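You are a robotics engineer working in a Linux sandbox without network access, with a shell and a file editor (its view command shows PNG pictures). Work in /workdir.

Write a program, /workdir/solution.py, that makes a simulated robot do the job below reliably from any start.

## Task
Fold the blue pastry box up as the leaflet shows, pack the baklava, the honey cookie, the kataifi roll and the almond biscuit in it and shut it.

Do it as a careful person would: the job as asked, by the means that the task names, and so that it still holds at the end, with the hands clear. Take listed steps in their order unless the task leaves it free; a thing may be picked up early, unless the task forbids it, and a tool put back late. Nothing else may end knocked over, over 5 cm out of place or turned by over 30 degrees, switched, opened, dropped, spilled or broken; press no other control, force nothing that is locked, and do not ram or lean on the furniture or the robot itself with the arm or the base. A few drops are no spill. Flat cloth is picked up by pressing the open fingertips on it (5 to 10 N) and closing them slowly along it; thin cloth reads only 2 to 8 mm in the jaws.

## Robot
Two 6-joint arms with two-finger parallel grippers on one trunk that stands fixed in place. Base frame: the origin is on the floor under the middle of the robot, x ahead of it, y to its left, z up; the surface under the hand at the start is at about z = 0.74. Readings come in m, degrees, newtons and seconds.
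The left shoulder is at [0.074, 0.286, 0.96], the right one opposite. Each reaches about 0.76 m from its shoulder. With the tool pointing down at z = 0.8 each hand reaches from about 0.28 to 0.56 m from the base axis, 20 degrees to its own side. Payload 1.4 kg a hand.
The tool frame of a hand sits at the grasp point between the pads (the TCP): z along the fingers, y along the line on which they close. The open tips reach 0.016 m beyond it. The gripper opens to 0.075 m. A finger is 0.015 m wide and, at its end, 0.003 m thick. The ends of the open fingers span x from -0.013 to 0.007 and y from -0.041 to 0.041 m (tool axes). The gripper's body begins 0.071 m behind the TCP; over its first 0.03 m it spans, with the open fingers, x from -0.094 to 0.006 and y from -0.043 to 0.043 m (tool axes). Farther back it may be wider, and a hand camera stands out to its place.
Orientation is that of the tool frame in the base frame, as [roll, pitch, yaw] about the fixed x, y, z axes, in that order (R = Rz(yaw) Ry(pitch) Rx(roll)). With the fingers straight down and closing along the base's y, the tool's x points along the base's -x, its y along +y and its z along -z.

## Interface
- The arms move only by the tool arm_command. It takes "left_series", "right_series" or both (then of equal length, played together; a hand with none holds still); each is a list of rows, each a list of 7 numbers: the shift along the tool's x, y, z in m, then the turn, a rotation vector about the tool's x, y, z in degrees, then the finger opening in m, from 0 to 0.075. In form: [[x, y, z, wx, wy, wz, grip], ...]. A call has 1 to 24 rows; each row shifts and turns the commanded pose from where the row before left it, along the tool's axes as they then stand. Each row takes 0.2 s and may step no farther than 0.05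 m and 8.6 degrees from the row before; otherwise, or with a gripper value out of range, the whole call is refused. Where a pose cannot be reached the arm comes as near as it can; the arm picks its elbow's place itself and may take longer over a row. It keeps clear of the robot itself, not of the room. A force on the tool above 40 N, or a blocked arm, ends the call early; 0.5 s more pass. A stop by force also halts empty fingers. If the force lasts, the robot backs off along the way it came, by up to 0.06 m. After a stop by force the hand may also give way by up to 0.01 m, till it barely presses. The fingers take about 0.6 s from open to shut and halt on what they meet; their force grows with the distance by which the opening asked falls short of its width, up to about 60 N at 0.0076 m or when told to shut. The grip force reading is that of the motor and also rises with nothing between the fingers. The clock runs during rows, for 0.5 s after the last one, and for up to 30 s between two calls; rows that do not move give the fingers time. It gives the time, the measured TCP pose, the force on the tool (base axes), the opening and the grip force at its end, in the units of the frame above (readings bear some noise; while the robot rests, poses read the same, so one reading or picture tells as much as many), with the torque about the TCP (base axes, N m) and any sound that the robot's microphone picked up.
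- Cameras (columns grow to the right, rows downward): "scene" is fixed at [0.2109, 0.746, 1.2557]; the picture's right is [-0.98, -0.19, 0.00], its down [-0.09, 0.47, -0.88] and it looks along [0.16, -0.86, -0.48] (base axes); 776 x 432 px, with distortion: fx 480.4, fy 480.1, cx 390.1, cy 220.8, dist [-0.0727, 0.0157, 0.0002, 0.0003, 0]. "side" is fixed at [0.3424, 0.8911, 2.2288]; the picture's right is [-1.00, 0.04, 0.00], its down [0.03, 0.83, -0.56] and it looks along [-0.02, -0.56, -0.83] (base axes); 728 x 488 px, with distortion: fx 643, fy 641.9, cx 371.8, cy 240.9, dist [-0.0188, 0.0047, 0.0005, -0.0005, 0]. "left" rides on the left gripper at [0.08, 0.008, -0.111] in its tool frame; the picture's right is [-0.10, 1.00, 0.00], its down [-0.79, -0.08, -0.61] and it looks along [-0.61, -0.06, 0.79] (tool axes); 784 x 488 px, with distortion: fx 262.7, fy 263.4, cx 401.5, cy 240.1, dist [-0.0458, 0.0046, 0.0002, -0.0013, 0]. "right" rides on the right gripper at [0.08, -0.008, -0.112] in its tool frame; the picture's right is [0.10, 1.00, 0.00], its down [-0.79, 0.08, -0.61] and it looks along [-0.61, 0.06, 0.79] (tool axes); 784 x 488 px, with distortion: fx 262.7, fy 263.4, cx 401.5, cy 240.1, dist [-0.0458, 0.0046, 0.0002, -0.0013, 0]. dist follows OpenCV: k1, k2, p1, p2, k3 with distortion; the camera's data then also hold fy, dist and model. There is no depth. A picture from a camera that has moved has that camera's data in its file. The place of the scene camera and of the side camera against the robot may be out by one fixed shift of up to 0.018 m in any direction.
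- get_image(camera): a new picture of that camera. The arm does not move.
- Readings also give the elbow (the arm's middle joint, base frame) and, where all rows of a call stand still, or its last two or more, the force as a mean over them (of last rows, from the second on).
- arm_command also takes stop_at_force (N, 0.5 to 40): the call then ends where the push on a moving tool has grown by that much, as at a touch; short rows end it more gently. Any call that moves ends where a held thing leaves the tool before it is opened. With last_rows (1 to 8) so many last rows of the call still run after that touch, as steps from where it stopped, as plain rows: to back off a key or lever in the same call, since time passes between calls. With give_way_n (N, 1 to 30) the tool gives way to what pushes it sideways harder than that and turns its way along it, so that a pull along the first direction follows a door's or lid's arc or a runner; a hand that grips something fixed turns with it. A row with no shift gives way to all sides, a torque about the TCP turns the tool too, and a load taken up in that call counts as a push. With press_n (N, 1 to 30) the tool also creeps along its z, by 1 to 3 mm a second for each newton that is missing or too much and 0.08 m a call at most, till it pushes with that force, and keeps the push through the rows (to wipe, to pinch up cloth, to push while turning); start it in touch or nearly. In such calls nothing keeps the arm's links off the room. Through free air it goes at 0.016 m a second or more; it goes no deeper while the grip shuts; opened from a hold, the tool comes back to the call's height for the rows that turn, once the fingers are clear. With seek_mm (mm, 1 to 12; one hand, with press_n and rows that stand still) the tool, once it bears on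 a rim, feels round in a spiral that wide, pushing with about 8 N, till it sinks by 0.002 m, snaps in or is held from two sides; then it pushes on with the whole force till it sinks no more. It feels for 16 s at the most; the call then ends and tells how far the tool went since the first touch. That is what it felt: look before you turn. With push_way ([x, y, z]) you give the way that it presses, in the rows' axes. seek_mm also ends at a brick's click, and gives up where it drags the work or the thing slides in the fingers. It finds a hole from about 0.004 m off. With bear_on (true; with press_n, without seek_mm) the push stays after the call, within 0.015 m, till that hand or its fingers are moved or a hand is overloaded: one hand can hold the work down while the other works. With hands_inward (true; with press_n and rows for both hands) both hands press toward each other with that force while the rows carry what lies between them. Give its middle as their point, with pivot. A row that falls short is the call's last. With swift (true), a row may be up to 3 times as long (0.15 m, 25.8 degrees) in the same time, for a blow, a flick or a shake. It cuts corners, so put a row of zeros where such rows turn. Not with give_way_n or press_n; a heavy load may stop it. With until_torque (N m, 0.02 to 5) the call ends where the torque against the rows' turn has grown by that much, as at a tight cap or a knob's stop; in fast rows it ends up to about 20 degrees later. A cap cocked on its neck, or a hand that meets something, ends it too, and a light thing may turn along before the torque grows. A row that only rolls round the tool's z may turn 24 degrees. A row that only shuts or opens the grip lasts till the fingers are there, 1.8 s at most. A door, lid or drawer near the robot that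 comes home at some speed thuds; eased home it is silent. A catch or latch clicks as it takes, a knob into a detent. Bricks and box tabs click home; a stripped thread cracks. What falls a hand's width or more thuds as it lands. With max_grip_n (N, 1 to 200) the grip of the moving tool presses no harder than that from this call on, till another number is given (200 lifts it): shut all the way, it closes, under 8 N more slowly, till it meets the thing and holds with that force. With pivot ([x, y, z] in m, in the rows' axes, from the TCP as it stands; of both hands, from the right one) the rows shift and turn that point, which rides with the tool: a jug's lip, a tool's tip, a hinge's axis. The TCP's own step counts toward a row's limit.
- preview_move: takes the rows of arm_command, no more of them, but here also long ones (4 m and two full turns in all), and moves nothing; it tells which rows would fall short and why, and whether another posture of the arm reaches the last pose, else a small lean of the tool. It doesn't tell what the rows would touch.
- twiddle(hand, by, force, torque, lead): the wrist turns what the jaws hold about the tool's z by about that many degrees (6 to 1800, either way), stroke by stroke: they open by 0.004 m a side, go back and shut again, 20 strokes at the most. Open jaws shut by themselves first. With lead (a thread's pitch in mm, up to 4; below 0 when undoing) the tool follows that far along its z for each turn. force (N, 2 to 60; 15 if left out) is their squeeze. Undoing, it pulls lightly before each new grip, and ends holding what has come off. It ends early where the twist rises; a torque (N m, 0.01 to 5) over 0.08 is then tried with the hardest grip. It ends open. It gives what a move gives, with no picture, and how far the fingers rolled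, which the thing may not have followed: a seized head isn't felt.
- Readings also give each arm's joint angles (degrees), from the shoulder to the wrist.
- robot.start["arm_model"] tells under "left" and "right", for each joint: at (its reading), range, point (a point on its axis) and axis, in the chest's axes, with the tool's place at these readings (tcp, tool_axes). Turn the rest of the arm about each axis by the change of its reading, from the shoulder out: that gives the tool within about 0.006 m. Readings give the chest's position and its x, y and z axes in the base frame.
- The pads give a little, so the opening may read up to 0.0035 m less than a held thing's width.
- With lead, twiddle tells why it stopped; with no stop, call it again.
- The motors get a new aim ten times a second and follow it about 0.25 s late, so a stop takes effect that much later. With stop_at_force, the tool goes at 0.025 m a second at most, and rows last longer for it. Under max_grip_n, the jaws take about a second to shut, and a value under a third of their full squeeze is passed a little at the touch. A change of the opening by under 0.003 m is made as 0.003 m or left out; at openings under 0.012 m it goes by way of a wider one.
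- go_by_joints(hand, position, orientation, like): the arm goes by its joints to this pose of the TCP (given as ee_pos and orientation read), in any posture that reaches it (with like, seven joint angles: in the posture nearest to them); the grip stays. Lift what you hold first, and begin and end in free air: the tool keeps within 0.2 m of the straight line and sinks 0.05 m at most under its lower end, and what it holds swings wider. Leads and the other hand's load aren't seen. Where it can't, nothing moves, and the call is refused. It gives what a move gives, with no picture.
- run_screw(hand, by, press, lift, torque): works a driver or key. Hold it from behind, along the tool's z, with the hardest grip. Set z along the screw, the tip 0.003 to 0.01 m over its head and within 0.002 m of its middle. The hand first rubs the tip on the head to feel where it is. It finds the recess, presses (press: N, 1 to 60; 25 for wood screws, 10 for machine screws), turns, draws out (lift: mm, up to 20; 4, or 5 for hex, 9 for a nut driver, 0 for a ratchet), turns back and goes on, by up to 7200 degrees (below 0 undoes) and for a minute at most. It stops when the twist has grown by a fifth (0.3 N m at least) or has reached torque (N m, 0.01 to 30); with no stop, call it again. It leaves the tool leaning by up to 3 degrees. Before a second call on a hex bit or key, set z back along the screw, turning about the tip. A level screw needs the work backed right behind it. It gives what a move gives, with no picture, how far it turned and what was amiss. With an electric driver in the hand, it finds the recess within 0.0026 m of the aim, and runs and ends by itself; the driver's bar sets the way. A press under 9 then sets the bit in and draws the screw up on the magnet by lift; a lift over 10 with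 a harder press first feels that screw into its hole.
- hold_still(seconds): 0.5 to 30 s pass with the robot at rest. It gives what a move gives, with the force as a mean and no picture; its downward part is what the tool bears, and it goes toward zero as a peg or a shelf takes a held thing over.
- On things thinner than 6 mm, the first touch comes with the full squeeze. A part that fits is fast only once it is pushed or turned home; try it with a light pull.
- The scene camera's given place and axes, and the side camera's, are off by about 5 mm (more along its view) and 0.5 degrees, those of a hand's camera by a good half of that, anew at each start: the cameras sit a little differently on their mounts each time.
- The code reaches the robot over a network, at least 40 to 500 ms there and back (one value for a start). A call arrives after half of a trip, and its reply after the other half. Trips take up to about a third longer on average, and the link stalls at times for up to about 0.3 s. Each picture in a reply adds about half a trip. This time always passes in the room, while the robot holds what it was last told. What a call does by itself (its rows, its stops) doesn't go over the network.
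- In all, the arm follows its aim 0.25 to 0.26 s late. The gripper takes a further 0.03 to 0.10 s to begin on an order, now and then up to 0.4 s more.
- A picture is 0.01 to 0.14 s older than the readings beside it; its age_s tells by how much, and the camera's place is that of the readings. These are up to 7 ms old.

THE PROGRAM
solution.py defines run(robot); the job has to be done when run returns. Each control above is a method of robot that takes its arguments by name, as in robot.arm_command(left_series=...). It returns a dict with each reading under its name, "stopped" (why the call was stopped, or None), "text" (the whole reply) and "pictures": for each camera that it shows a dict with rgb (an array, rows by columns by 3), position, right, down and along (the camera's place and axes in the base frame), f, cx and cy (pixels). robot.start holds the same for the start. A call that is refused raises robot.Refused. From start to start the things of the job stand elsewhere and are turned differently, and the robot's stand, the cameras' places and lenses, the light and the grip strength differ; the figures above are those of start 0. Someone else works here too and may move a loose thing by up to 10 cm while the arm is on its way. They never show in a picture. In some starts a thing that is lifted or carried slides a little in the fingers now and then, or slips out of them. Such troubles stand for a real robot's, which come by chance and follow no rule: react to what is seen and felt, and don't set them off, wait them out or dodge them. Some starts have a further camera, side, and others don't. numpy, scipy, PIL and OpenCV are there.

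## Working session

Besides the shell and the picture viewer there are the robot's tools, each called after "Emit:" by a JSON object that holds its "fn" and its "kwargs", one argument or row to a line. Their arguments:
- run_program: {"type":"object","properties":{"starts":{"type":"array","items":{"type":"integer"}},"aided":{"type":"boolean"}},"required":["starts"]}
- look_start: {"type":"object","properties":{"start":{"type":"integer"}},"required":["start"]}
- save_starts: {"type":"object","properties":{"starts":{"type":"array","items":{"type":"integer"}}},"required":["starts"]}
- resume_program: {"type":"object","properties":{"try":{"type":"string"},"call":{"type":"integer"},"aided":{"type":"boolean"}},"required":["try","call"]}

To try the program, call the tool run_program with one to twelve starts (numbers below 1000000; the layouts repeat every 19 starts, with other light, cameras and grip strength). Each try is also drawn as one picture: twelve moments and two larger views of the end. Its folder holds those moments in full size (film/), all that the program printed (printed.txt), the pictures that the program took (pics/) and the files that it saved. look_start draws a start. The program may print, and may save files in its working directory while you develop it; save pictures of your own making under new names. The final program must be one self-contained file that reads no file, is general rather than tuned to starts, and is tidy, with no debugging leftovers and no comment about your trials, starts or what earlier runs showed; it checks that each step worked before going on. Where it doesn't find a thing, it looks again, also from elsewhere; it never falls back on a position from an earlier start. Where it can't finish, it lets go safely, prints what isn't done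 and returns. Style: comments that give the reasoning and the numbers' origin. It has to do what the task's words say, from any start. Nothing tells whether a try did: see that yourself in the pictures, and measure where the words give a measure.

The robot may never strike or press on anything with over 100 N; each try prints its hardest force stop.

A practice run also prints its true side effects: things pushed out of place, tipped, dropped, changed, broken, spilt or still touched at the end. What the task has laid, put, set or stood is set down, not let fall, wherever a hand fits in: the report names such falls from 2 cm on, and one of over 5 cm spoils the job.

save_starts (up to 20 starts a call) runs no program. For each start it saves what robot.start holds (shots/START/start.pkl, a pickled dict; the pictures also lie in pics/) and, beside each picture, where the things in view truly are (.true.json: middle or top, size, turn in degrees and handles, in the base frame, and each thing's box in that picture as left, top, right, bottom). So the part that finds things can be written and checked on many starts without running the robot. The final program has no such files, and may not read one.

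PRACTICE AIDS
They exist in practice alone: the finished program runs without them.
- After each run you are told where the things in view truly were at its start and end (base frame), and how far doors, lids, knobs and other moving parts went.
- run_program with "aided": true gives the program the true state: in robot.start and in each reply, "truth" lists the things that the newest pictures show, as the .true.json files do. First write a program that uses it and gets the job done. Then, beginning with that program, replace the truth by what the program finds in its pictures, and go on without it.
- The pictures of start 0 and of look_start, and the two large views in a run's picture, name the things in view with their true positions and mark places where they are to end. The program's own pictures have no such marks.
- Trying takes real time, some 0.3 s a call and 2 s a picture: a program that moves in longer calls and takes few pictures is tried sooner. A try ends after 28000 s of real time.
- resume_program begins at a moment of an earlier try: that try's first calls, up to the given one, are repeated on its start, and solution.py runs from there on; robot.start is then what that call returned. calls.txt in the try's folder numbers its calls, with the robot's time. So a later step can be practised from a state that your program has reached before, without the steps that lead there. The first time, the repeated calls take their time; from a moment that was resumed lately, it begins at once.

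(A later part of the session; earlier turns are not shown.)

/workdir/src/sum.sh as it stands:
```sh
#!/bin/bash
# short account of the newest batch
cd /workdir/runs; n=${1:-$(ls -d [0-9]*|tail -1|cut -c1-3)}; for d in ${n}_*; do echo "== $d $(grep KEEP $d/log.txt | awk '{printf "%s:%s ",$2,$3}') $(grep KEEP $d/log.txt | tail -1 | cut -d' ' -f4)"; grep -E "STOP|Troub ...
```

Emit:
{"fn": "run_program", "kwargs": {
  "starts": [0,4,18,2],
  "aided": true
}}

```text
start 0: the program ran to its end; ended at 895 s after 567 calls; force stops 3, the hardest at 40 N; side effects: none; picture: runs/090_start0/film.png
truly, at the start (base frame, m): blue pastry box middle [0.27, -0.106, 0.741], turned -91.0 degrees; baklava middle [0.339, 0.242, 0.759], turned -33.0 degrees; blue pastry box inside top [0.274, -0.107, 0.742], turned -91.0 degrees; honey cookie middle [0.385, 0.302, 0.759], turned -40.0 degrees; kataifi roll middle [0.322, -0.395, 0.76], turned 66.0 degrees; almond biscuit middle [0.25, -0.37, 0.76], turned 73.0 degrees; blue pastry box left wall top middle [0.273, 0.047, 0.741], turned to -0.0 degrees (shut 90.0, open 0.0); blue pastry box left outer wall middle [0.273, 0.019, 0.741], turned to -0.0 degrees (shut 90.0, open 0.0); blue pastry box left inner wall middle [0.274, 0.074, 0.741], turned to -0.0 degrees (shut 90.0, open 0.0); blue pastry box left front ear middle [0.196, 0.017, 0.741], turned to 0.0 degrees (shut 90.0, open 0.0); blue pastry box left back ear middle [0.35, 0.014, 0.741], turned to -0.0 degrees (shut 90.0, open 0.0); blue pastry box left lid wing middle [0.43, 0.001, 0.741], turned to -0.0 degrees (shut 90.0, open 0.0); blue pastry box front wall middle [0.192, -0.105, 0.741], turned to 0.0 degrees (shut 90.0, open 0.0);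 blue pastry box back wall middle [0.349, -0.108, 0.741], turned to -0.0 degrees (shut 90.0, open 0.0); blue pastry box right wall top middle [0.268, -0.26, 0.741], turned to -0.0 degrees (shut 90.0, open 0.0); blue pastry box right outer wall middle [0.268, -0.232, 0.741], turned to -0.0 degrees (shut 90.0, open 0.0)
truly, at the end (base frame, m): blue pastry box middle [0.39, -0.037, 0.741], turned -92.0 degrees; baklava middle [0.404, -0.013, 0.756], turned 1.0 degrees; blue pastry box inside top [0.394, -0.037, 0.742], turned -92.0 degrees; honey cookie middle [0.378, 0.032, 0.756], turned -2.0 degrees; kataifi roll middle [0.41, -0.062, 0.756], turned -1.0 degrees; almond biscuit middle [0.376, -0.103, 0.756], turned -3.0 degrees; blue pastry box right wall top middle [0.386, -0.135, 0.791], turned to 89.0 degrees (shut 90.0, open 0.0); blue pastry box left wall top middle [0.394, 0.062, 0.791], turned to 89.2 degrees (shut 90.0, open 0.0); blue pastry box right outer wall middle [0.386, -0.137, 0.766], turned to 89.5 degrees (shut 90.0, open 0.0); blue pastry box left front ear middle [0.363, 0.063, 0.765], turned to 89.5 degrees (shut 90.0, open 0.0); blue pastry box right lid wing middle [0.385, -0.126, 0.771], turned to 98.4 degrees (shut 90.0, open 0.0); blue pastry box right inner wall middle [0.386, -0.132, 0.767], turned to 90.3 degrees (shut 90.0, open 0.0); blue pastry box left outer wall middle [0.394, 0.064, 0.766], turned to 89.5 degrees (shut 90.0, open 0.0); blue pastry box left lid wing middle [0.392, 0.055, 0.771], turned to 94.4 degrees (shut 90.0, open 0.0); blue pastry box left inner wall middle [0.393, 0.059, 0.767], turned to 90.1 degrees (shut 90.0, open 0.0); blue pastry box right back ear middle [0.416, -0.136, 0.764], turned to 89.5 degrees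 (shut 90.0, open 0.0)
truly, parts that move: blue pastry box left wall top turns from 90 (shut) to 0 (open) degrees: -0 at the start, -0.2 to 100.6 on the way, 89.2 at the end; blue pastry box left outer wall turns from 90 (shut) to 0 (open) degrees: -0 at the start, -0.1 to 90.5 on the way, 89.5 at the end; blue pastry box left inner wall turns from 90 (shut) to 0 (open) degrees: -0 at the start, -0 to 108.1 on the way, 90.1 at the end; blue pastry box left front ear turns from 90 (shut) to 0 (open) degrees: 0 at the start, -27.7 to 172 on the way, 89.5 at the end; blue pastry box left back ear turns from 90 (shut) to 0 (open) degrees: -0 at the start, -0 to 172 on the way, 89.5 at the end; blue pastry box left lid wing turns from 90 (shut) to 0 (open) degrees: -0 at the start, -1.4 to 167 on the way, 94.4 at the end; blue pastry box front wall turns from 90 (shut) to 0 (open) degrees: 0 at the start, 0 to 149.6 on the way, 89.1 at the end; blue pastry box back wall turns from 90 (shut) to 0 (open) degrees: -0 at the start, -0 to 91.5 on the way, 91.4 at the end

start 4: the program ran to its end; ended at 853 s after 553 calls; force stops 3, the hardest at 40 N; side effects: none; picture: runs/090_start4/film.png
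truly, at the start (base frame, m): blue pastry box middle [0.271, 0.035, 0.741], turned -62.0 degrees; baklava middle [0.423, 0.322, 0.759], turned 22.0 degrees; blue pastry box inside top [0.274, 0.037, 0.742], turned -62.0 degrees; honey cookie middle [0.4, 0.395, 0.759], turned 15.0 degrees; kataifi roll middle [0.283, -0.375, 0.759], turned -153.0 degrees; almond biscuit middle [0.323, -0.439, 0.759], turned -146.0 degrees; blue pastry box left lid wing middle [0.358, 0.207, 0.741], turned to 0.0 degrees (shut 90.0, open 0.0); blue pastry box left back ear middle [0.281, 0.179, 0.741], turned to 0.0 degrees (shut 90.0, open 0.0); blue pastry box lid middle [0.408, 0.109, 0.741], turned to -0.0 degrees (shut 90.0, open 0.0); blue pastry box back wall middle [0.34, 0.072, 0.741], turned to -0.0 degrees (shut 90.0, open 0.0); blue pastry box tuck flap middle [0.474, 0.143, 0.741], turned to -0.0 degrees (shut 90.0, open 0.0); blue pastry box left outer wall middle [0.211, 0.146, 0.741], turned to 0.0 degrees (shut 90.0, open 0.0); blue pastry box left wall top middle [0.199, 0.171, 0.741], turned to 0.0 degrees (shut 90.0, open 0.0); blue pastry box right front ear middle [0.26, -0.108, 0.741], turned to -0.0 degrees (shut 90.0, open 0.0); blue pastry box left inner wall middle [0.186, 0.194, 0.741], turned to 0.0 degrees (shut 90.0, open 0.0); oblong sweet dish middle [0.411, 0.358, 0.745], turned 18.0 degrees
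truly, at the end (base frame, m): blue pastry box middle [0.365, -0.008, 0.741], turned -97.0 degrees; baklava middle [0.387, 0.016, 0.756], turned -9.0 degrees; blue pastry box inside top [0.369, -0.008, 0.742], turned -97.0 degrees; honey cookie middle [0.362, 0.061, 0.756], turned -5.0 degrees; kataifi roll middle [0.384, -0.034, 0.756], turned 174.0 degrees; almond biscuit middle [0.341, -0.072, 0.756], turned 173.0 degrees; blue pastry box right wall top middle [0.352, -0.106, 0.791], turned to 88.9 degrees (shut 90.0, open 0.0); blue pastry box left wall top middle [0.377, 0.09, 0.791], turned to 89.2 degrees (shut 90.0, open 0.0); blue pastry box left front ear middle [0.347, 0.094, 0.765], turned to 89.6 degrees (shut 90.0, open 0.0); blue pastry box right outer wall middle [0.352, -0.108, 0.766], turned to 89.5 degrees (shut 90.0, open 0.0); blue pastry box right front ear middle [0.322, -0.101, 0.765], turned to 89.5 degrees (shut 90.0, open 0.0); blue pastry box left outer wall middle [0.377, 0.093, 0.766], turned to 89.5 degrees (shut 90.0, open 0.0); blue pastry box right lid wing middle [0.352, -0.097, 0.771], turned to 97.2 degrees (shut 90.0, open 0.0); blue pastry box right inner wall middle [0.353, -0.103, 0.767], turned to 90.3 degrees (shut 90.0, open 0.0); blue pastry box left lid wing middle [0.375, 0.082, 0.771], turned to 98.0 degrees (shut 90.0, open 0.0); blue pastry box left inner wall middle [0.377, 0.088, 0.767], turned to 90.1 degrees (shut 90.0, open 0.0)
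truly, parts that move: blue pastry box left lid wing turns from 90 (shut) to 0 (open) degrees: 0 at the start, 0 to 171.3 on the way, 98 at the end; blue pastry box left back ear turns from 90 (shut) to 0 (open) degrees: 0 at the start, 0 to 172 on the way, 89.6 at the end; blue pastry box lid turns from 90 (shut) to 0 (open) degrees: -0 at the start, -56.4 to 90.8 on the way, 90.8 at the end; blue pastry box back wall turns from 90 (shut) to 0 (open) degrees: -0 at the start, -0 to 91.5 on the way, 91.4 at the end; blue pastry box tuck flap turns from 90 (shut) to 0 (open) degrees: -0 at the start, -0.2 to 120.3 on the way, 88.7 at the end; blue pastry box left outer wall turns from 90 (shut) to 0 (open) degrees: 0 at the start, -0.1 to 90.5 on the way, 89.5 at the end; blue pastry box left wall top turns from 90 (shut) to 0 (open) degrees: 0 at the start, -0.3 to 102.6 on the way, 89.2 at the end; blue pastry box right front ear turns from 90 (shut) to 0 (open) degrees: -0 at the start, -27.7 to 172 on the way, 89.5 at the end

start 18: the program ran to its end; ended at 615 s after 397 calls; force stops 1, the hardest at 40 N; side effects: none; picture: runs/090_start18/film.png
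truly, at the start (base frame, m): blue pastry box middle [0.408, -0.043, 0.741], turned -97.0 degrees; baklava middle [0.404, 0.317, 0.759], turned -5.0 degrees; blue pastry box inside top [0.412, -0.043, 0.742], turned -97.0 degrees; honey cookie middle [0.416, 0.392, 0.759], turned -12.0 degrees; kataifi roll middle [0.54, -0.393, 0.759], turned -2.0 degrees; almond biscuit middle [0.536, -0.318, 0.759], turned 5.0 degrees; blue pastry box right front ear middle [0.316, -0.153, 0.741], turned to -0.0 degrees (shut 90.0, open 0.0); blue pastry box right outer wall middle [0.392, -0.168, 0.741], turned to 0.0 degrees (shut 90.0, open 0.0); blue pastry box front wall middle [0.331, -0.033, 0.741], turned to 0.0 degrees (shut 90.0, open 0.0); blue pastry box right wall top middle [0.388, -0.195, 0.741], turned to 0.0 degrees (shut 90.0, open 0.0); blue pastry box left front ear middle [0.348, 0.088, 0.741], turned to -0.0 degrees (shut 90.0, open 0.0); blue pastry box right inner wall middle [0.385, -0.221, 0.741], turned to 0.0 degrees (shut 90.0, open 0.0); blue pastry box right back ear middle [0.469, -0.173, 0.741], turned to 0.0 degrees (shut 90.0, open 0.0); blue pastry box left outer wall middle [0.424, 0.082, 0.741], turned to 0.0 degrees (shut 90.0, open 0.0); blue pastry box left wall top middle [0.428, 0.109, 0.741], turned to 0.0 degrees (shut 90.0, open 0.0); blue pastry box back wall middle [0.486, -0.053, 0.741], turned to -0.0 degrees (shut 90.0, open 0.0)
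truly, at the end (base frame, m): blue pastry box middle [0.396, 0.002, 0.741], turned -87.0 degrees; baklava middle [0.413, 0.027, 0.756], turned 3.0 degrees; blue pastry box inside top [0.4, 0.003, 0.742], turned -87.0 degrees; honey cookie middle [0.378, 0.067, 0.756], turned 3.0 degrees; kataifi roll middle [0.417, -0.018, 0.756], turned 5.0 degrees; almond biscuit middle [0.385, -0.062, 0.756], turned 3.0 degrees; blue pastry box left wall top middle [0.39, 0.101, 0.791], turned to 90.3 degrees (shut 90.0, open 0.0); blue pastry box right wall top middle [0.402, -0.096, 0.791], turned to 89.1 degrees (shut 90.0, open 0.0); blue pastry box right front ear middle [0.371, -0.098, 0.765], turned to 89.5 degrees (shut 90.0, open 0.0); blue pastry box left outer wall middle [0.39, 0.103, 0.766], turned to 89.5 degrees (shut 90.0, open 0.0); blue pastry box left front ear middle [0.359, 0.099, 0.765], turned to 89.7 degrees (shut 90.0, open 0.0); blue pastry box right outer wall middle [0.402, -0.099, 0.766], turned to 89.5 degrees (shut 90.0, open 0.0); blue pastry box right lid wing middle [0.4, -0.088, 0.771], turned to 97.5 degrees (shut 90.0, open 0.0); blue pastry box left lid wing middle [0.389, 0.092, 0.771], turned to 98.1 degrees (shut 90.0, open 0.0); blue pastry box left inner wall middle [0.39, 0.098, 0.766], turned to 89.0 degrees (shut 90.0, open 0.0); blue pastry box right inner wall middle [0.402, -0.093, 0.767], turned to 90.1 degrees (shut 90.0, open 0.0)
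truly, parts that move: blue pastry box right front ear turns from 90 (shut) to 0 (open) degrees: -0 at the start, -41.4 to 172 on the way, 89.5 at the end; blue pastry box right outer wall turns from 90 (shut) to 0 (open) degrees: 0 at the start, 0 to 90.5 on the way, 89.5 at the end; blue pastry box front wall turns from 90 (shut) to 0 (open) degrees: 0 at the start, 0 to 153.2 on the way, 89 at the end; blue pastry box right wall top turns from 90 (shut) to 0 (open) degrees: 0 at the start, -0.3 to 102.8 on the way, 89.1 at the end; blue pastry box left front ear turns from 90 (shut) to 0 (open) degrees: -0 at the start, -41.4 to 172 on the way, 89.7 at the end; blue pastry box right inner wall turns from 90 (shut) to 0 (open) degrees: 0 at the start, 0 to 106.7 on the way, 90.1 at the end; blue pastry box right back ear turns from 90 (shut) to 0 (open) degrees: 0 at the start, 0 to 172 on the way, 89.5 at the end; blue pastry box left outer wall turns from 90 (shut) to 0 (open) degrees: 0 at the start, 0 to 90.5 on the way, 89.5 at the end

start 2: the program ran to its end; ended at 61 s after 36 calls; force stops 0; side effects: none; picture: runs/090_start2/film.png
truly, at the start (base frame, m): blue pastry box middle [0.499, 0.07, 0.741], turned 61.0 degrees; baklava middle [0.477, 0.363, 0.759], turned 100.0 degrees; blue pastry box inside top [0.496, 0.072, 0.742], turned 61.0 degrees; honey cookie middle [0.401, 0.355, 0.759], turned 93.0 degrees; kataifi roll middle [0.619, -0.4, 0.759], turned 131.0 degrees; almond biscuit middle [0.566, -0.455, 0.759], turned 138.0 degrees; blue pastry box lid middle [0.363, 0.145, 0.741], turned to -0.0 degrees (shut 90.0, open 0.0); blue pastry box tuck flap middle [0.298, 0.181, 0.741], turned to -0.0 degrees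 (shut 90.0, open 0.0); blue pastry box left lid wing middle [0.307, 0.049, 0.741], turned to 0.0 degrees (shut 90.0, open 0.0); blue pastry box back wall middle [0.43, 0.108, 0.741], turned to -0.0 degrees (shut 90.0, open 0.0); blue pastry box left back ear middle [0.373, 0.001, 0.741], turned to 0.0 degrees (shut 90.0, open 0.0); blue pastry box right lid wing middle [0.414, 0.243, 0.741], turned to 0.0 degrees (shut 90.0, open 0.0); blue pastry box right back ear middle [0.491, 0.213, 0.741], turned to 0.0 degrees (shut 90.0, open 0.0); blue pastry box left outer wall middle [0.438, -0.04, 0.741], turned to 0.0 degrees (shut 90.0, open 0.0); blue pastry box left wall top middle [0.425, -0.064, 0.741], turned to 0.0 degrees (shut 90.0, open 0.0); blue pastry box left inner wall middle [0.412, -0.088, 0.741], turned to 0.0 degrees (shut 90.0, open 0.0)
truly, at the end (base frame, m): blue pastry box middle [0.287, -0.068, 0.741], turned 2.0 degrees; baklava middle [0.477, 0.363, 0.759], turned 100.0 degrees; blue pastry box inside top [0.287, -0.064, 0.742], turned 2.0 degrees; honey cookie middle [0.401, 0.355, 0.759], turned 93.0 degrees; kataifi roll middle [0.619, -0.4, 0.759], turned 131.0 degrees; almond biscuit middle [0.566, -0.455, 0.759], turned 138.0 degrees; blue pastry box right front ear middle [0.412, -0.14, 0.741], turned to -0.0 degrees (shut 90.0, open 0.0); blue pastry box front wall middle [0.29, -0.146, 0.741], turned to -0.0 degrees (shut 90.0, open 0.0); blue pastry box tuck flap middle [0.278, 0.162, 0.741], turned to 0.1 degrees (shut 90.0, open 0.0); blue pastry box right lid wing middle [0.392, 0.095, 0.741], turned to 0.3 degrees (shut 90.0, open 0.0); blue pastry box lid middle [0.281, 0.088, 0.741], turned to 0.0 degrees (shut 90.0, open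 0.0); blue pastry box right outer wall middle [0.413, -0.063, 0.741], turned to 0.1 degrees (shut 90.0, open 0.0); blue pastry box right wall top middle [0.441, -0.062, 0.741], turned to 0.0 degrees (shut 90.0, open 0.0); blue pastry box right inner wall middle [0.467, -0.06, 0.741], turned to 0.0 degrees (shut 90.0, open 0.0); oblong sweet dish middle [0.439, 0.359, 0.745], turned 96.0 degrees; blue pastry box left front ear middle [0.169, -0.149, 0.741], turned to 0.2 degrees (shut 90.0, open 0.0)
truly, parts that move: blue pastry box lid turns from 90 (shut) to 0 (open) degrees: -0 at the start, -0 to 0.1 on the way, 0 at the end; blue pastry box tuck flap turns from 90 (shut) to 0 (open) degrees: -0 at the start, -0 to 0.1 on the way, 0.1 at the end; blue pastry box left lid wing turns from 90 (shut) to 0 (open) degrees: 0 at the start, 0 to 0.2 on the way, 0.2 at the end; blue pastry box back wall turns from 90 (shut) to 0 (open) degrees: -0 at the start, -0.1 to -0 on the way, -0 at the end; blue pastry box left back ear turns from 90 (shut) to 0 (open) degrees: 0 at the start, 0 to 0.2 on the way, 0.2 at the end; blue pastry box right lid wing turns from 90 (shut) to 0 (open) degrees: 0 at the start, 0 to 0.3 on the way, 0.3 at the end; blue pastry box right back ear turns from 90 (shut) to 0 (open) degrees: 0 at the start, 0 to 0.2 on the way, 0.2 at the end; blue pastry box left outer wall turns from 90 (shut) to 0 (open) degrees: 0 at the start, 0 to 0.1 on the way, 0 at the end
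```

```bash
cd /workdir/src && ./sum.sh 090 12; cut -c1-200 ../runs/090_start2/log.txt
```

```text
== 090_start0 0:51 1:86 2:134 3:189 4:233 5:279 6:379 7:399 8:419 9:437 10:457 11:477 12:507 13:547 14:567  t=895
  STOP 88 stopped in row 8 (left hand): the force on the tool passed its limit at 40 N (the readings are from after the 
  STOP 89 stopped in row 4 (right hand): the force on the tool passed its limit at 40 N (the readings are from after the
 NOFIT2 121 m209/43 at [352, -8] 34.9 err [-1, 1] -0.4  fr117/120
  STOP 136 stopped in row 11 (right hand): the force on the tool passed its limit at 40 N (the readings are from after th
== 090_start18 0:51 1:86 2:109 3:141 4:174 5:210 6:239 7:259 8:279 9:297 10:317 11:337 12:357 13:377 14:397  t=614
  STOP 200 stopped in row 2 (right hand): the force on the tool passed its limit at 40 N (the readings are from after the
== 090_start2  
 NOFIT4 36 m35/283 at [390, 0] 40.0 err [106, 70] -51.8  
 NOFIT4 36 m84/110 at [390, 0] 40.0 err [106, 70] -51.8  
 NOFIT4 36 m110/124 at [390, 0] 40.0 err [106, 70] -51.8  
 NOFIT4 36 m73/92 at [390, 0] 40.0 err [106, 70] -51.8  
 NOFIT4 36 m204/97 at [390, 0] 40.0 err [106, 70] -51.8  
    raise Trouble('the carton is not where or as it should be')
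<run_path>.Trouble: the carton is not where or as it should be
== 090_start4 0:62 1:109 2:173 3:249 4:292 5:356 6:385 7:405 8:425 9:443 10:463 11:493 12:513 13:533 14:553  t=853
  STOP 18 stopped in row 8 (right hand): the force on the tool passed its limit at 40 N (the readings are from after the
  STOP 175 stopped in row 12 (right hand): the force on the tool passed its limit at 40 N (the readings are from after th
  STOP 208 stopped in row 11 (right hand): the force on the tool passed its limit at 40 N (the readings are from after th
Trouble: a move was stopped
 cal 10 [497, 66, 740] 150.7 ([-2, -4, 0], np.float64(-0.5))
 slid 30 to [390, 0] 85.0 goal [390, 0, 0]
 look4 26 m662/9 at [388, 22] 103.0 err [-1, 0] -0.3  
 slid 21 to [390, 0] 40.0 goal [390, 0, 0]
 NOFIT4 36 m35/283 at [390, 0] 40.0 err [106, 70] -51.8  
 NOFIT4 36 m84/110 at [390, 0] 40.0 err [106, 70] -51.8  
 NOFIT4 36 m110/124 at [390, 0] 40.0 err [106, 70] -51.8  
 NOFIT4 36 m73/92 at [390, 0] 40.0 err [106, 70] -51.8  
 NOFIT4 36 m204/97 at [390, 0] 40.0 err [106, 70] -51.8  
  File "solution.py", line 1899, in run
    if not FROM: b.prepare(b.jobs()[0])
                 ~~~~~~~~~^^^^^^^^^^^^^
  File "solution.py", line 1773, in prepare
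    self.place(first.action, *first.reach)
    ~~~~~~~~~~^^^^^^^^^^^^^^^^^^^^^^^^^^^^
  File "solution.py", line 1020, in place
    self.inspect()
    ~~~~~~~~~~~~^^
  File "solution.py", line 985, in inspect
    raise Trouble('the carton is not where or as it should be')
<run_path>.Trouble: the carton is not where or as it should be
```

View /workdir/runs/090_start2/film.png

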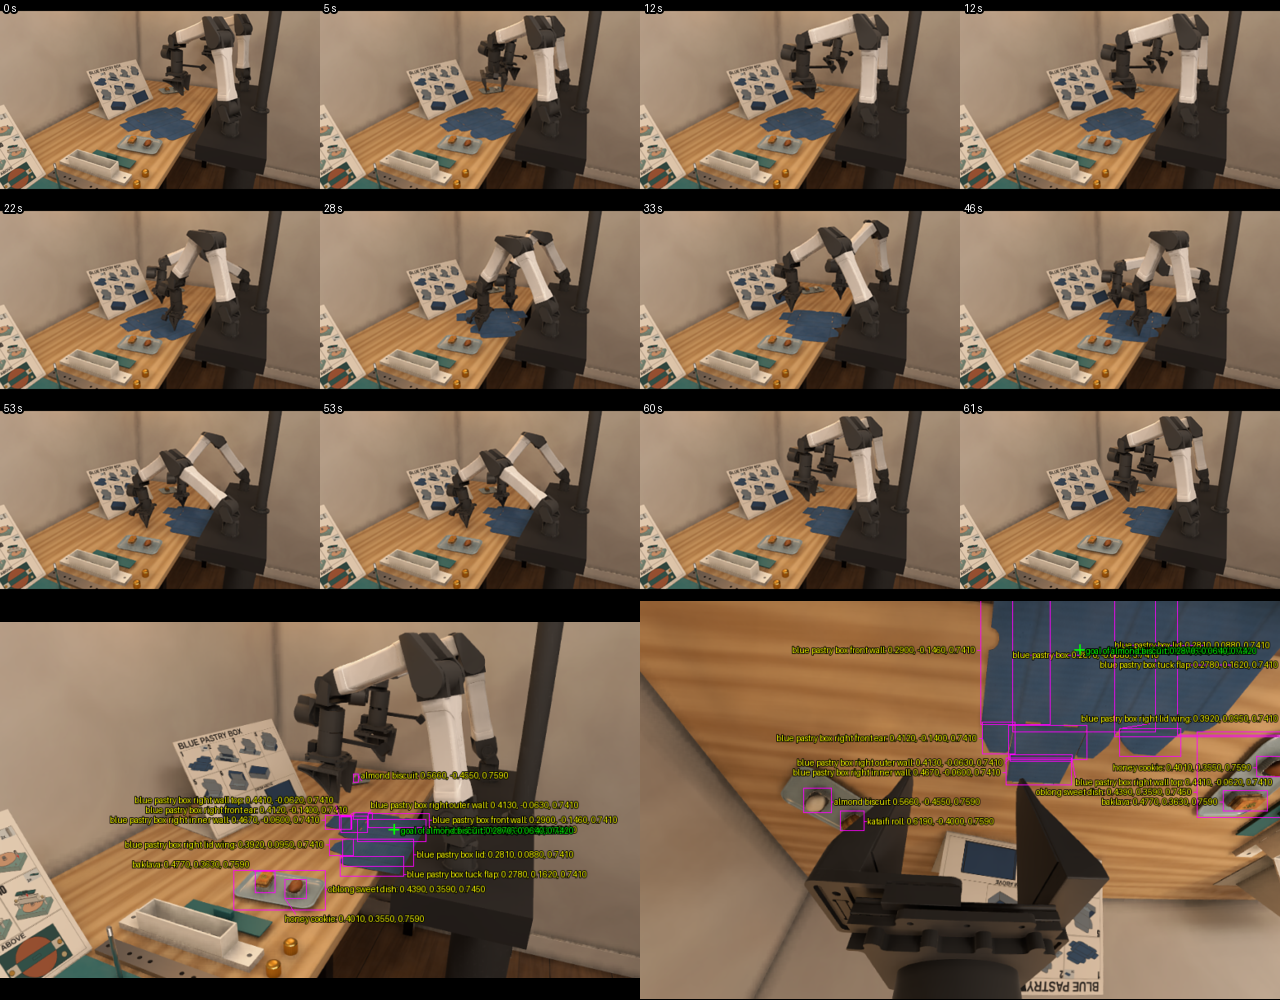

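```bash
cd /workdir/src && cat rd.py tr.py; python3 rd.py 090_start2 15 32; ls ../runs/090_start2 ../runs/090_start2/film; sed -n 16,34p ../runs/090_start2/calls.txt | cut -c1-200
```

```text
import pickle,sys,numpy as np
run,a,b=sys.argv[1],int(sys.argv[2]),int(sys.argv[3])
rec=pickle.load(open('/workdir/runs/%s/rec.pkl'%run,'rb')); n=0
for name,r in rec:
    if name=='restore': n=r['n']
    if name in('fit','restore','start'): continue
    n+=1
    if a<=n<=b and name!='get_image':
        print(n,name[:4],'%.0f'%r['clock'],*['| %s %s F%s g%.1f'%(np.round(np.array(r[h+'_ee_pos'])*1e3).astype(int).tolist(),np.round(r[h+'_orientation']).astype(int).tolist(),np.round(r[h+'_contact_force']).astype(int).tolist(),r[h+'_gripper_width']*1e3) for h in('right','left')],*[l[:200] for l in r['text'].split('\n') if 'reach' in l])
"""tr.py run a b part...  true angles (and the box's height) as they change"""
import pickle,sys
run,a,b=sys.argv[1],int(sys.argv[2]),int(sys.argv[3]); n=0; last=None; T={}; out=[]
for name,r in pickle.load(open('/workdir/runs/%s/rec.pkl'%run,'rb')):
    if name=='restore': n=r['n']
    if name in('fit','restore','start'): continue
    n+=1
    if name!='get_image': continue
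    for t in r.get('truth') or []: T[t['name']]=t
    s='/'.join('%.0f'%T['blue pastry box '+k]['now'] if 'blue pastry box '+k in T else '-' for k in sys.argv[4:])+('^' if T['blue pastry box']['centre'][2]>0.746 else '')
    if a<=n<=b and s!=last: out.append('%d:%s'%(n,s)); last=s
print(run,*out)
16 arm_ 22 | [516, -55, 796] [-177, 15, -84] F[2, 1, 1] g0.0 | [328, 209, 780] [-180, 10, 92] F[0, 0, 1] g0.0
17 arm_ 23 | [515, -56, 771] [-177, 14, -84] F[-4, -3, 0] g0.0 | [326, 210, 769] [-180, 10, 92] F[0, 1, 2] g0.0
18 arm_ 28 | [339, -107, 757] [178, 13, -85] F[6, -1, 10] g0.0 | [409, 210, 759] [173, 12, 89] F[-2, -1, 0] g0.0
19 arm_ 31 | [270, -47, 759] [180, 14, -85] F[1, -4, 8] g0.0 | [481, 205, 759] [173, 12, 89] F[-3, 2, 2] g0.0
20 arm_ 33 | [274, -50, 860] [-179, 14, -84] F[-1, 0, -1] g0.0 | [449, 216, 863] [180, 10, 91] F[0, 0, -2] g0.0
21 arm_ 35 | [406, -204, 935] [-179, 12, -114] F[-4, -1, -1] g74.8 | [402, 215, 941] [179, 8, 121] F[0, 1, -2] g75.1
24 arm_ 38 | [356, -187, 936] [179, 6, -174] F[4, 1, 1] g74.8 | [355, 197, 940] [178, 6, -179] F[3, -2, 0] g75.1
27 arm_ 46 | [526, -8, 784] [-177, 15, -84] F[0, 0, 1] g0.0 | [298, 227, 768] [-180, 10, 92] F[1, 0, 2] g0.0
28 arm_ 50 | [460, -113, 757] [178, 11, -86] F[3, 4, 9] g0.0 | [469, 209, 757] [172, 12, 89] F[-1, 0, 1] g0.0
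29 arm_ 53 | [400, -132, 757] [178, 12, -86] F[5, 2, 10] g0.0 | [490, 192, 756] [-172, 5, 95] F[-13, 8, 10] g0.0
30 arm_ 56 | [417, -126, 859] [-178, 13, -85] F[-1, -1, -1] g0.0 | [530, 176, 862] [180, 9, 92] F[-5, 1, -1] g0.0
31 arm_ 58 | [411, -205, 938] [-179, 12, -114] F[2, 2, -1] g74.8 | [401, 215, 942] [179, 8, 122] F[3, -1, 1] g75.1
../runs/090_start2:
calls.txt
film
film.png
log.txt
pics
printed.txt
rec.pkl
solution.py

../runs/090_start2/film:
00_0s.png
01_5s.png
02_12s.png
03_12s.png
04_22s.png
05_28s.png
06_33s.png
07_46s.png
08_53s.png
09_53s.png
10_60s.png
11_61s.png
16 21.9 s arm_command
17 23.2 s arm_command
18 27.7 s arm_command
19 30.6 s arm_command
20 33.0 s arm_command
21 34.7 s arm_command
22 34.9 s get_image
23 35.1 s get_image
24 37.5 s arm_command
25 37.6 s get_image
26 37.9 s get_image
27 46.0 s arm_command
28 50.5 s arm_command
29 53.4 s arm_command
30 56.0 s arm_command
31 57.5 s arm_command
32 57.7 s get_image
33 58.0 s get_image
34 60.4 s arm_command
```

```bash
cd /workdir/runs; cut -c1-170 090_start0/log.txt | grep -vE "^ look2|KEEP|find|plan" 
```

```text
 cal 10 [265, -107, 740] -1.6 ([-5, -1, 0], np.float64(-0.7))
 slid 6 to [280, -50] 0.0 goal [280, -50, 0]
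 look4 27 m753/9 at [277, -64] -0.1 err [-1, 0] 0.3  
 cal 26 [277, -64, 742] 0.0 ([-5, -1, 2], np.float64(-0.4))
# raise the back wall
 look4 86 m679/11 at [276, -64] -0.3 err [0, 0] -0.1  
# raise the front wall
  STOP 88 stopped in row 8 (left hand): the force on the tool passed its limit at 40 N (the readings are from after the 
  STOP 89 stopped in row 4 (right hand): the force on the tool passed its limit at 40 N (the readings are from after the
 slid 7 to [350, -10] 35.0 goal [350, -10, 35]
 look4 99 m684/13 at [340, -25] 24.9 err [0, 0] 0.1  
 slid 2 to [350, -10] 35.0 goal [350, -10, 35]
 look4 110 m689/13 at [352, -8] 34.8 err [-1, 0] 0.1  
 NOFIT2 121 m209/43 at [352, -8] 34.9 err [-1, 1] -0.4  fr117/120
 look4 134 m766/11 at [357, -9] 35.1 err [0, 0] 0.3  fr87 rfe-8/-12 lfe-11/-12
# fold in the right ears
  STOP 136 stopped in row 11 (right hand): the force on the tool passed its limit at 40 N (the readings are from after th
 slid 6 to [350, -60] 5.0 goal [350, -60, 5]
 look4 146 m676/20 at [367, -55] 9.7 err [0, -1] 0.0  
 slid 2 to [350, -60] 5.0 goal [350, -60, 5]
 look4 157 m712/19 at [352, -60] 5.1 err [0, 0] -0.1  
 look4 189 m793/18 at [352, -62] 4.8 err [0, -1] 0.1  fr88 rbe90/90
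# fold in the left ears
 slid 2 to [350, -60] -5.0 goal [350, -60, -5]
 look4 200 m812/23 at [353, -62] -3.3 err [-1, 0] -0.1  
 look4 233 m813/19 at [350, -60] -0.7 err [0, 0] -0.2  lfe95/101 lbe89/89
# lock the right end
 slid 2 to [360, -40] 0.0 goal [360, -40, 0]
 look4 244 m792/20 at [362, -42] 1.9 err [-1, 0] 0.1  
   269 ['heard: click, click']
 look4 279 m833/9 at [363, -42] 2.1 err [-1, 0] 0.0  ro89/90 rt89/90 ri90/90 lfe95/88
# lock the left end
 slid 3 to [390, -60] 0.0 goal [390, -60, 0]
 look4 288 m821/8 at [374, -39] -2.1 err [0, -1] -0.1  lfe95/88
 slid 2 to [390, -60] 0.0 goal [390, -60, 0]
 look4 297 m873/9 at [375, -30] -4.9 err [-1, -1] -0.4  
 slid 3 to [390, -60] 0.0 goal [390, -60, 0]
 look4 308 m847/13 at [387, -42] -2.5 err [-2, -1] 0.0  
 slid 2 to [390, -60] 0.0 goal [390, -60, 0]
 look4 317 m839/10 at [383, -26] -2.8 err [-1, -1] -0.3  
 slid 3 to [390, -60] 0.0 goal [390, -60, 0]
 look4 328 m886/11 at [387, -33] -3.6 err [-1, 0] 0.0  
 slid 3 to [390, -60] 0.0 goal [390, -60, 0]
 look4 339 m825/9 at [378, -34] -3.0 err [-1, 0] 0.1  
 slid 3 to [390, -60] 0.0 goal [390, -60, 0]
 look4 350 m831/11 at [386, -40] -2.0 err [-1, -1] -0.5  
   369 ['heard: click, click']
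 look4 379 m861/15 at [387, -40] -2.4 err [-1, -1] -0.0  lo89/90 lt90/90 li90
# fold the left wing
 look4 399 m827/13 at [386, -39] -1.8 err [-1, 0] -0.4  lw93/95
# fold the right wing
 look4 419 m802/6 at [387, -39] -1.5 err [-1, -1] -0.2  rw97/98
# fold the tuck flap
 look4 437 m818/8 at [387, -39] -1.1 err [-1, -1] -0.1  li-31 tu61
# pack the baklava
 listed alm [244, -372] hon [381, 299] bak [335, 241] kat [314, -394]
 in box baklava [-26, 12, 16] 0 0
 look4 457 m803/8 at [387, -39] -1.2 err [-1, -1] -0.1  
# pack the honey cookie
 in box honey cookie [-67, -15, 16] 1 0
 look4 477 m846/9 at [385, -36] -2.9 err [-1, 0] 0.2  
# pack the kataifi roll
 in box kataifi roll [25, 21, 16] 1 0
 look4 507 m839/8 at [385, -36] -2.9 err [-1, 0] 0.2  
# pack the almond biscuit
 in box almond biscuit [66, -12, 16] -1 0
 look4 547 m837/9 at [384, -38] -2.5 err [-1, -1] 0.1  
# shut the lid
 look4 567 m1080/0 at [384, -39] -2.6 err [-1, 0] -0.0  li93 tu85 rw90/98
```

```bash
cd /workdir/runs; cut -c1-150 090_start4/log.txt | grep -vE "^ look2|KEEP|find|plan" | head -50; cd ../src; python3 rd.py 090_start0 87 93;  python3 rd.py 090_start0 135 140; python3 rd.py 090_start0 280 284; python3 rd.py 090_start0 289 293
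```

```text
 cal 10 [265, 43, 740] 29.8 ([-6, 8, 0], np.float64(1.6))
  STOP 18 stopped in row 8 (right hand): the force on the tool passed its limit at 40 N (the readings are from after the
 slid 11 to [280, -70] 5.0 goal [280, -70, 5]
 look4 29 m760/13 at [287, -64] 9.2 err [1, -2] 0.3  
 slid 6 to [280, 0] 0.0 goal [280, 0, 0]
 look4 38 m774/14 at [286, -9] 2.4 err [1, 0] 0.1  
 cal 26 [284, -8, 741] 2.6 ([-5, 9, 1], np.float64(1.9))
# raise the back wall
 slid 1 to [280, 0] 0.0 goal [280, 0, 0]
 look4 73 m764/13 at [279, 1] -0.0 err [1, 0] 0.1  
 look4 109 m682/13 at [279, 2] 0.1 err [1, 0] 0.0  
# raise the front wall
 slid 8 to [310, 0] 40.0 goal [310, 0, 40]
 look4 119 m668/14 at [289, -10] 22.0 err [0, 0] 0.1  
 slid 4 to [310, 0] 40.0 goal [310, 0, 40]
 look4 128 m658/14 at [305, -5] 30.7 err [1, 0] -0.2  
 slid 2 to [320, 0] 40.0 goal [320, 0, 40]
 look4 139 m654/14 at [317, -3] 36.2 err [1, 0] 0.1  
 slid 1 to [330, 0] 40.0 goal [330, 0, 40]
 look4 149 m661/14 at [328, -1] 39.4 err [1, 0] 0.2  
 look4 173 m740/14 at [335, 0] 40.8 err [0, -1] -0.2  fr87/88 rfe-11/-12 lfe-11/-12
# fold in the right ears
  STOP 175 stopped in row 12 (right hand): the force on the tool passed its limit at 40 N (the readings are from after th
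 slid 11 to [340, -50] 5.0 goal [340, -50, 5]
 look4 185 m702/14 at [355, -39] 16.2 err [0, -1] 0.1  fr72
 slid 2 to [340, -40] 5.0 goal [340, -40, 5]
 look4 194 m634/12 at [347, -41] 8.2 err [0, -1] 0.2  
 slid 1 to [340, -40] 5.0 goal [340, -40, 5]
 look4 205 m718/11 at [341, -41] 6.2 err [0, 0] 0.1  
  STOP 208 stopped in row 11 (right hand): the force on the tool passed its limit at 40 N (the readings are from after th
Trouble: a move was stopped
 look4 217 m705/12 at [341, -41] 6.6 err [1, -1] -0.2  
 look4 249 m751/12 at [345, -42] 7.0 err [1, 0] 0.1  fr87 ba43 rbe90
# fold in the left ears
 slid 4 to [350, 0] -5.0 goal [350, 0, -5]
 look4 260 m873/11 at [341, -9] -6.7 err [0, 0] 0.1  
 look4 292 m888/9 at [339, -4] -5.2 err [0, -1] 0.0  lbe90/90
# lock the right end
 slid 2 to [360, 0] -5.0 goal [360, 0, -5]
 look4 303 m947/8 at [348, -2] -8.8 err [-1, 0] 0.0  
 slid 1 to [360, 0] -5.0 goal [360, 0, -5]
 look4 312 m906/9 at [356, -1] -6.2 err [0, 0] -0.1  
 slid 1 to [360, 0] -5.0 goal [360, 0, -5]
 look4 321 m887/9 at [357, 0] -5.8 err [0, 0] 0.3  
   346 ['heard: click, click']
 look4 356 m880/4 at [360, -1] -5.0 err [-1, 0] 0.3  ro90/90 rt90/90 ri90/91 lfe95/88
# lock the left end
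   375 ['heard: click, click']
 look4 385 m881/3 at [358, 0] -4.8 err [0, 0] 0.4  lo88/90 lt87/90 li90/91
# fold the left wing
87 arm_ 117 | [249, -236, 768] [-180, 14, -87] F[0, 0, 2] g0.0 | [307, 116, 767] [-179, 12, 91] F[0, 0, 0] g0.0
88 arm_ 119 | [254, -235, 759] [176, 12, -89] F[2, 1, 0] g0.0 | [303, 129, 759] [-179, 12, 90] F[-2, 1, 0] g0.0
89 arm_ 120 | [301, -225, 760] [179, 13, -88] F[0, 0, 0] g0.0 | [289, 141, 760] [-178, 12, 91] F[-2, 2, 2] g0.0
90 arm_ 123 | [444, -170, 758] [-176, 14, -86] F[-7, -2, 8] g0.2 | [263, 155, 758] [-177, 12, 91] F[4, 2, 8] g0.0
91 arm_ 124 | [446, -166, 759] [-175, 14, -86] F[-1, 0, 6] g0.1 | [263, 155, 758] [-174, 12, 92] F[0, 2, 12] g0.0
92 arm_ 124 | [446, -166, 759] [-173, 14, -86] F[1, -2, 7] g0.1 | [264, 154, 757] [-173, 11, 92] F[-2, 3, 13] g0.0
93 arm_ 127 | [431, -172, 856] [-179, 14, -87] F[-2, 0, -1] g0.0 | [276, 152, 860] [-178, 13, 90] F[-1, -1, -2] g0.0
135 arm_ 195 | [435, -168, 765] [-180, 14, -87] F[0, 0, -1] g0.0 | [279, 153, 766] [-178, 12, 91] F[1, 0, 2] g0.0
136 arm_ 197 | [362, -216, 757] [177, 12, -88] F[-3, -1, 1] g0.0 | [312, 130, 759] [179, 14, 90] F[3, -2, 1] g0.0
137 arm_ 199 | [344, -225, 756] [-179, 16, -86] F[6, 1, 6] g0.0 | [389, 113, 758] [174, 15, 88] F[-6, 2, 4] g0.0
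138 arm_ 200 | [338, -231, 757] [-179, 18, -86] F[6, 4, 7] g0.0 | [381, 123, 759] [172, 15, 88] F[4, -2, 0] g0.0
139 arm_ 201 | [331, -236, 757] [-180, 18, -86] F[5, 4, 5] g0.2 | [370, 125, 759] [172, 14, 88] F[1, -1, 0] g0.0
140 arm_ 203 | [345, -237, 859] [-180, 14, -88] F[0, 0, -2] g0.0 | [366, 125, 857] [-179, 12, 90] F[0, 1, -2] g0.0
280 arm_ 456 | [337, -155, 793] [-178, 42, -87] F[1, -1, 2] g0.0 | [351, 146, 765] [-179, 12, 91] F[-1, 2, 1] g0.0
281 arm_ 458 | [366, -154, 797] [-176, 44, -84] F[-2, 1, 1] g0.0 | [421, 96, 759] [173, 18, 86] F[-2, 1, 2] g0.0
282 arm_ 461 | [363, -180, 879] [-178, 42, -86] F[0, 0, -1] g0.0 | [388, 128, 858] [-178, 14, 90] F[-1, 0, -2] g0.0
283 arm_ 463 | [411, -266, 933] [180, 12, -117] F[-3, 0, -1] g75.0 | [402, 154, 935] [-179, 10, 120] F[0, 0, -1] g75.0
289 arm_ 472 | [343, -150, 793] [-178, 42, -87] F[0, -1, 0] g0.0 | [346, 147, 767] [-179, 13, 91] F[1, 0, 1] g0.0
290 arm_ 474 | [365, -156, 797] [-176, 44, -84] F[-3, 0, 0] g0.0 | [384, 83, 760] [175, 21, 86] F[-2, 1, 0] g0.0
291 arm_ 477 | [365, -179, 878] [-178, 42, -86] F[-1, 0, -2] g0.0 | [355, 127, 859] [-178, 13, 90] F[0, 0, -2] g0.0
292 arm_ 479 | [412, -268, 936] [180, 12, -117] F[-5, -2, -1] g74.8 | [401, 154, 934] [-179, 10, 121] F[-3, 2, 0] g74.9
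```

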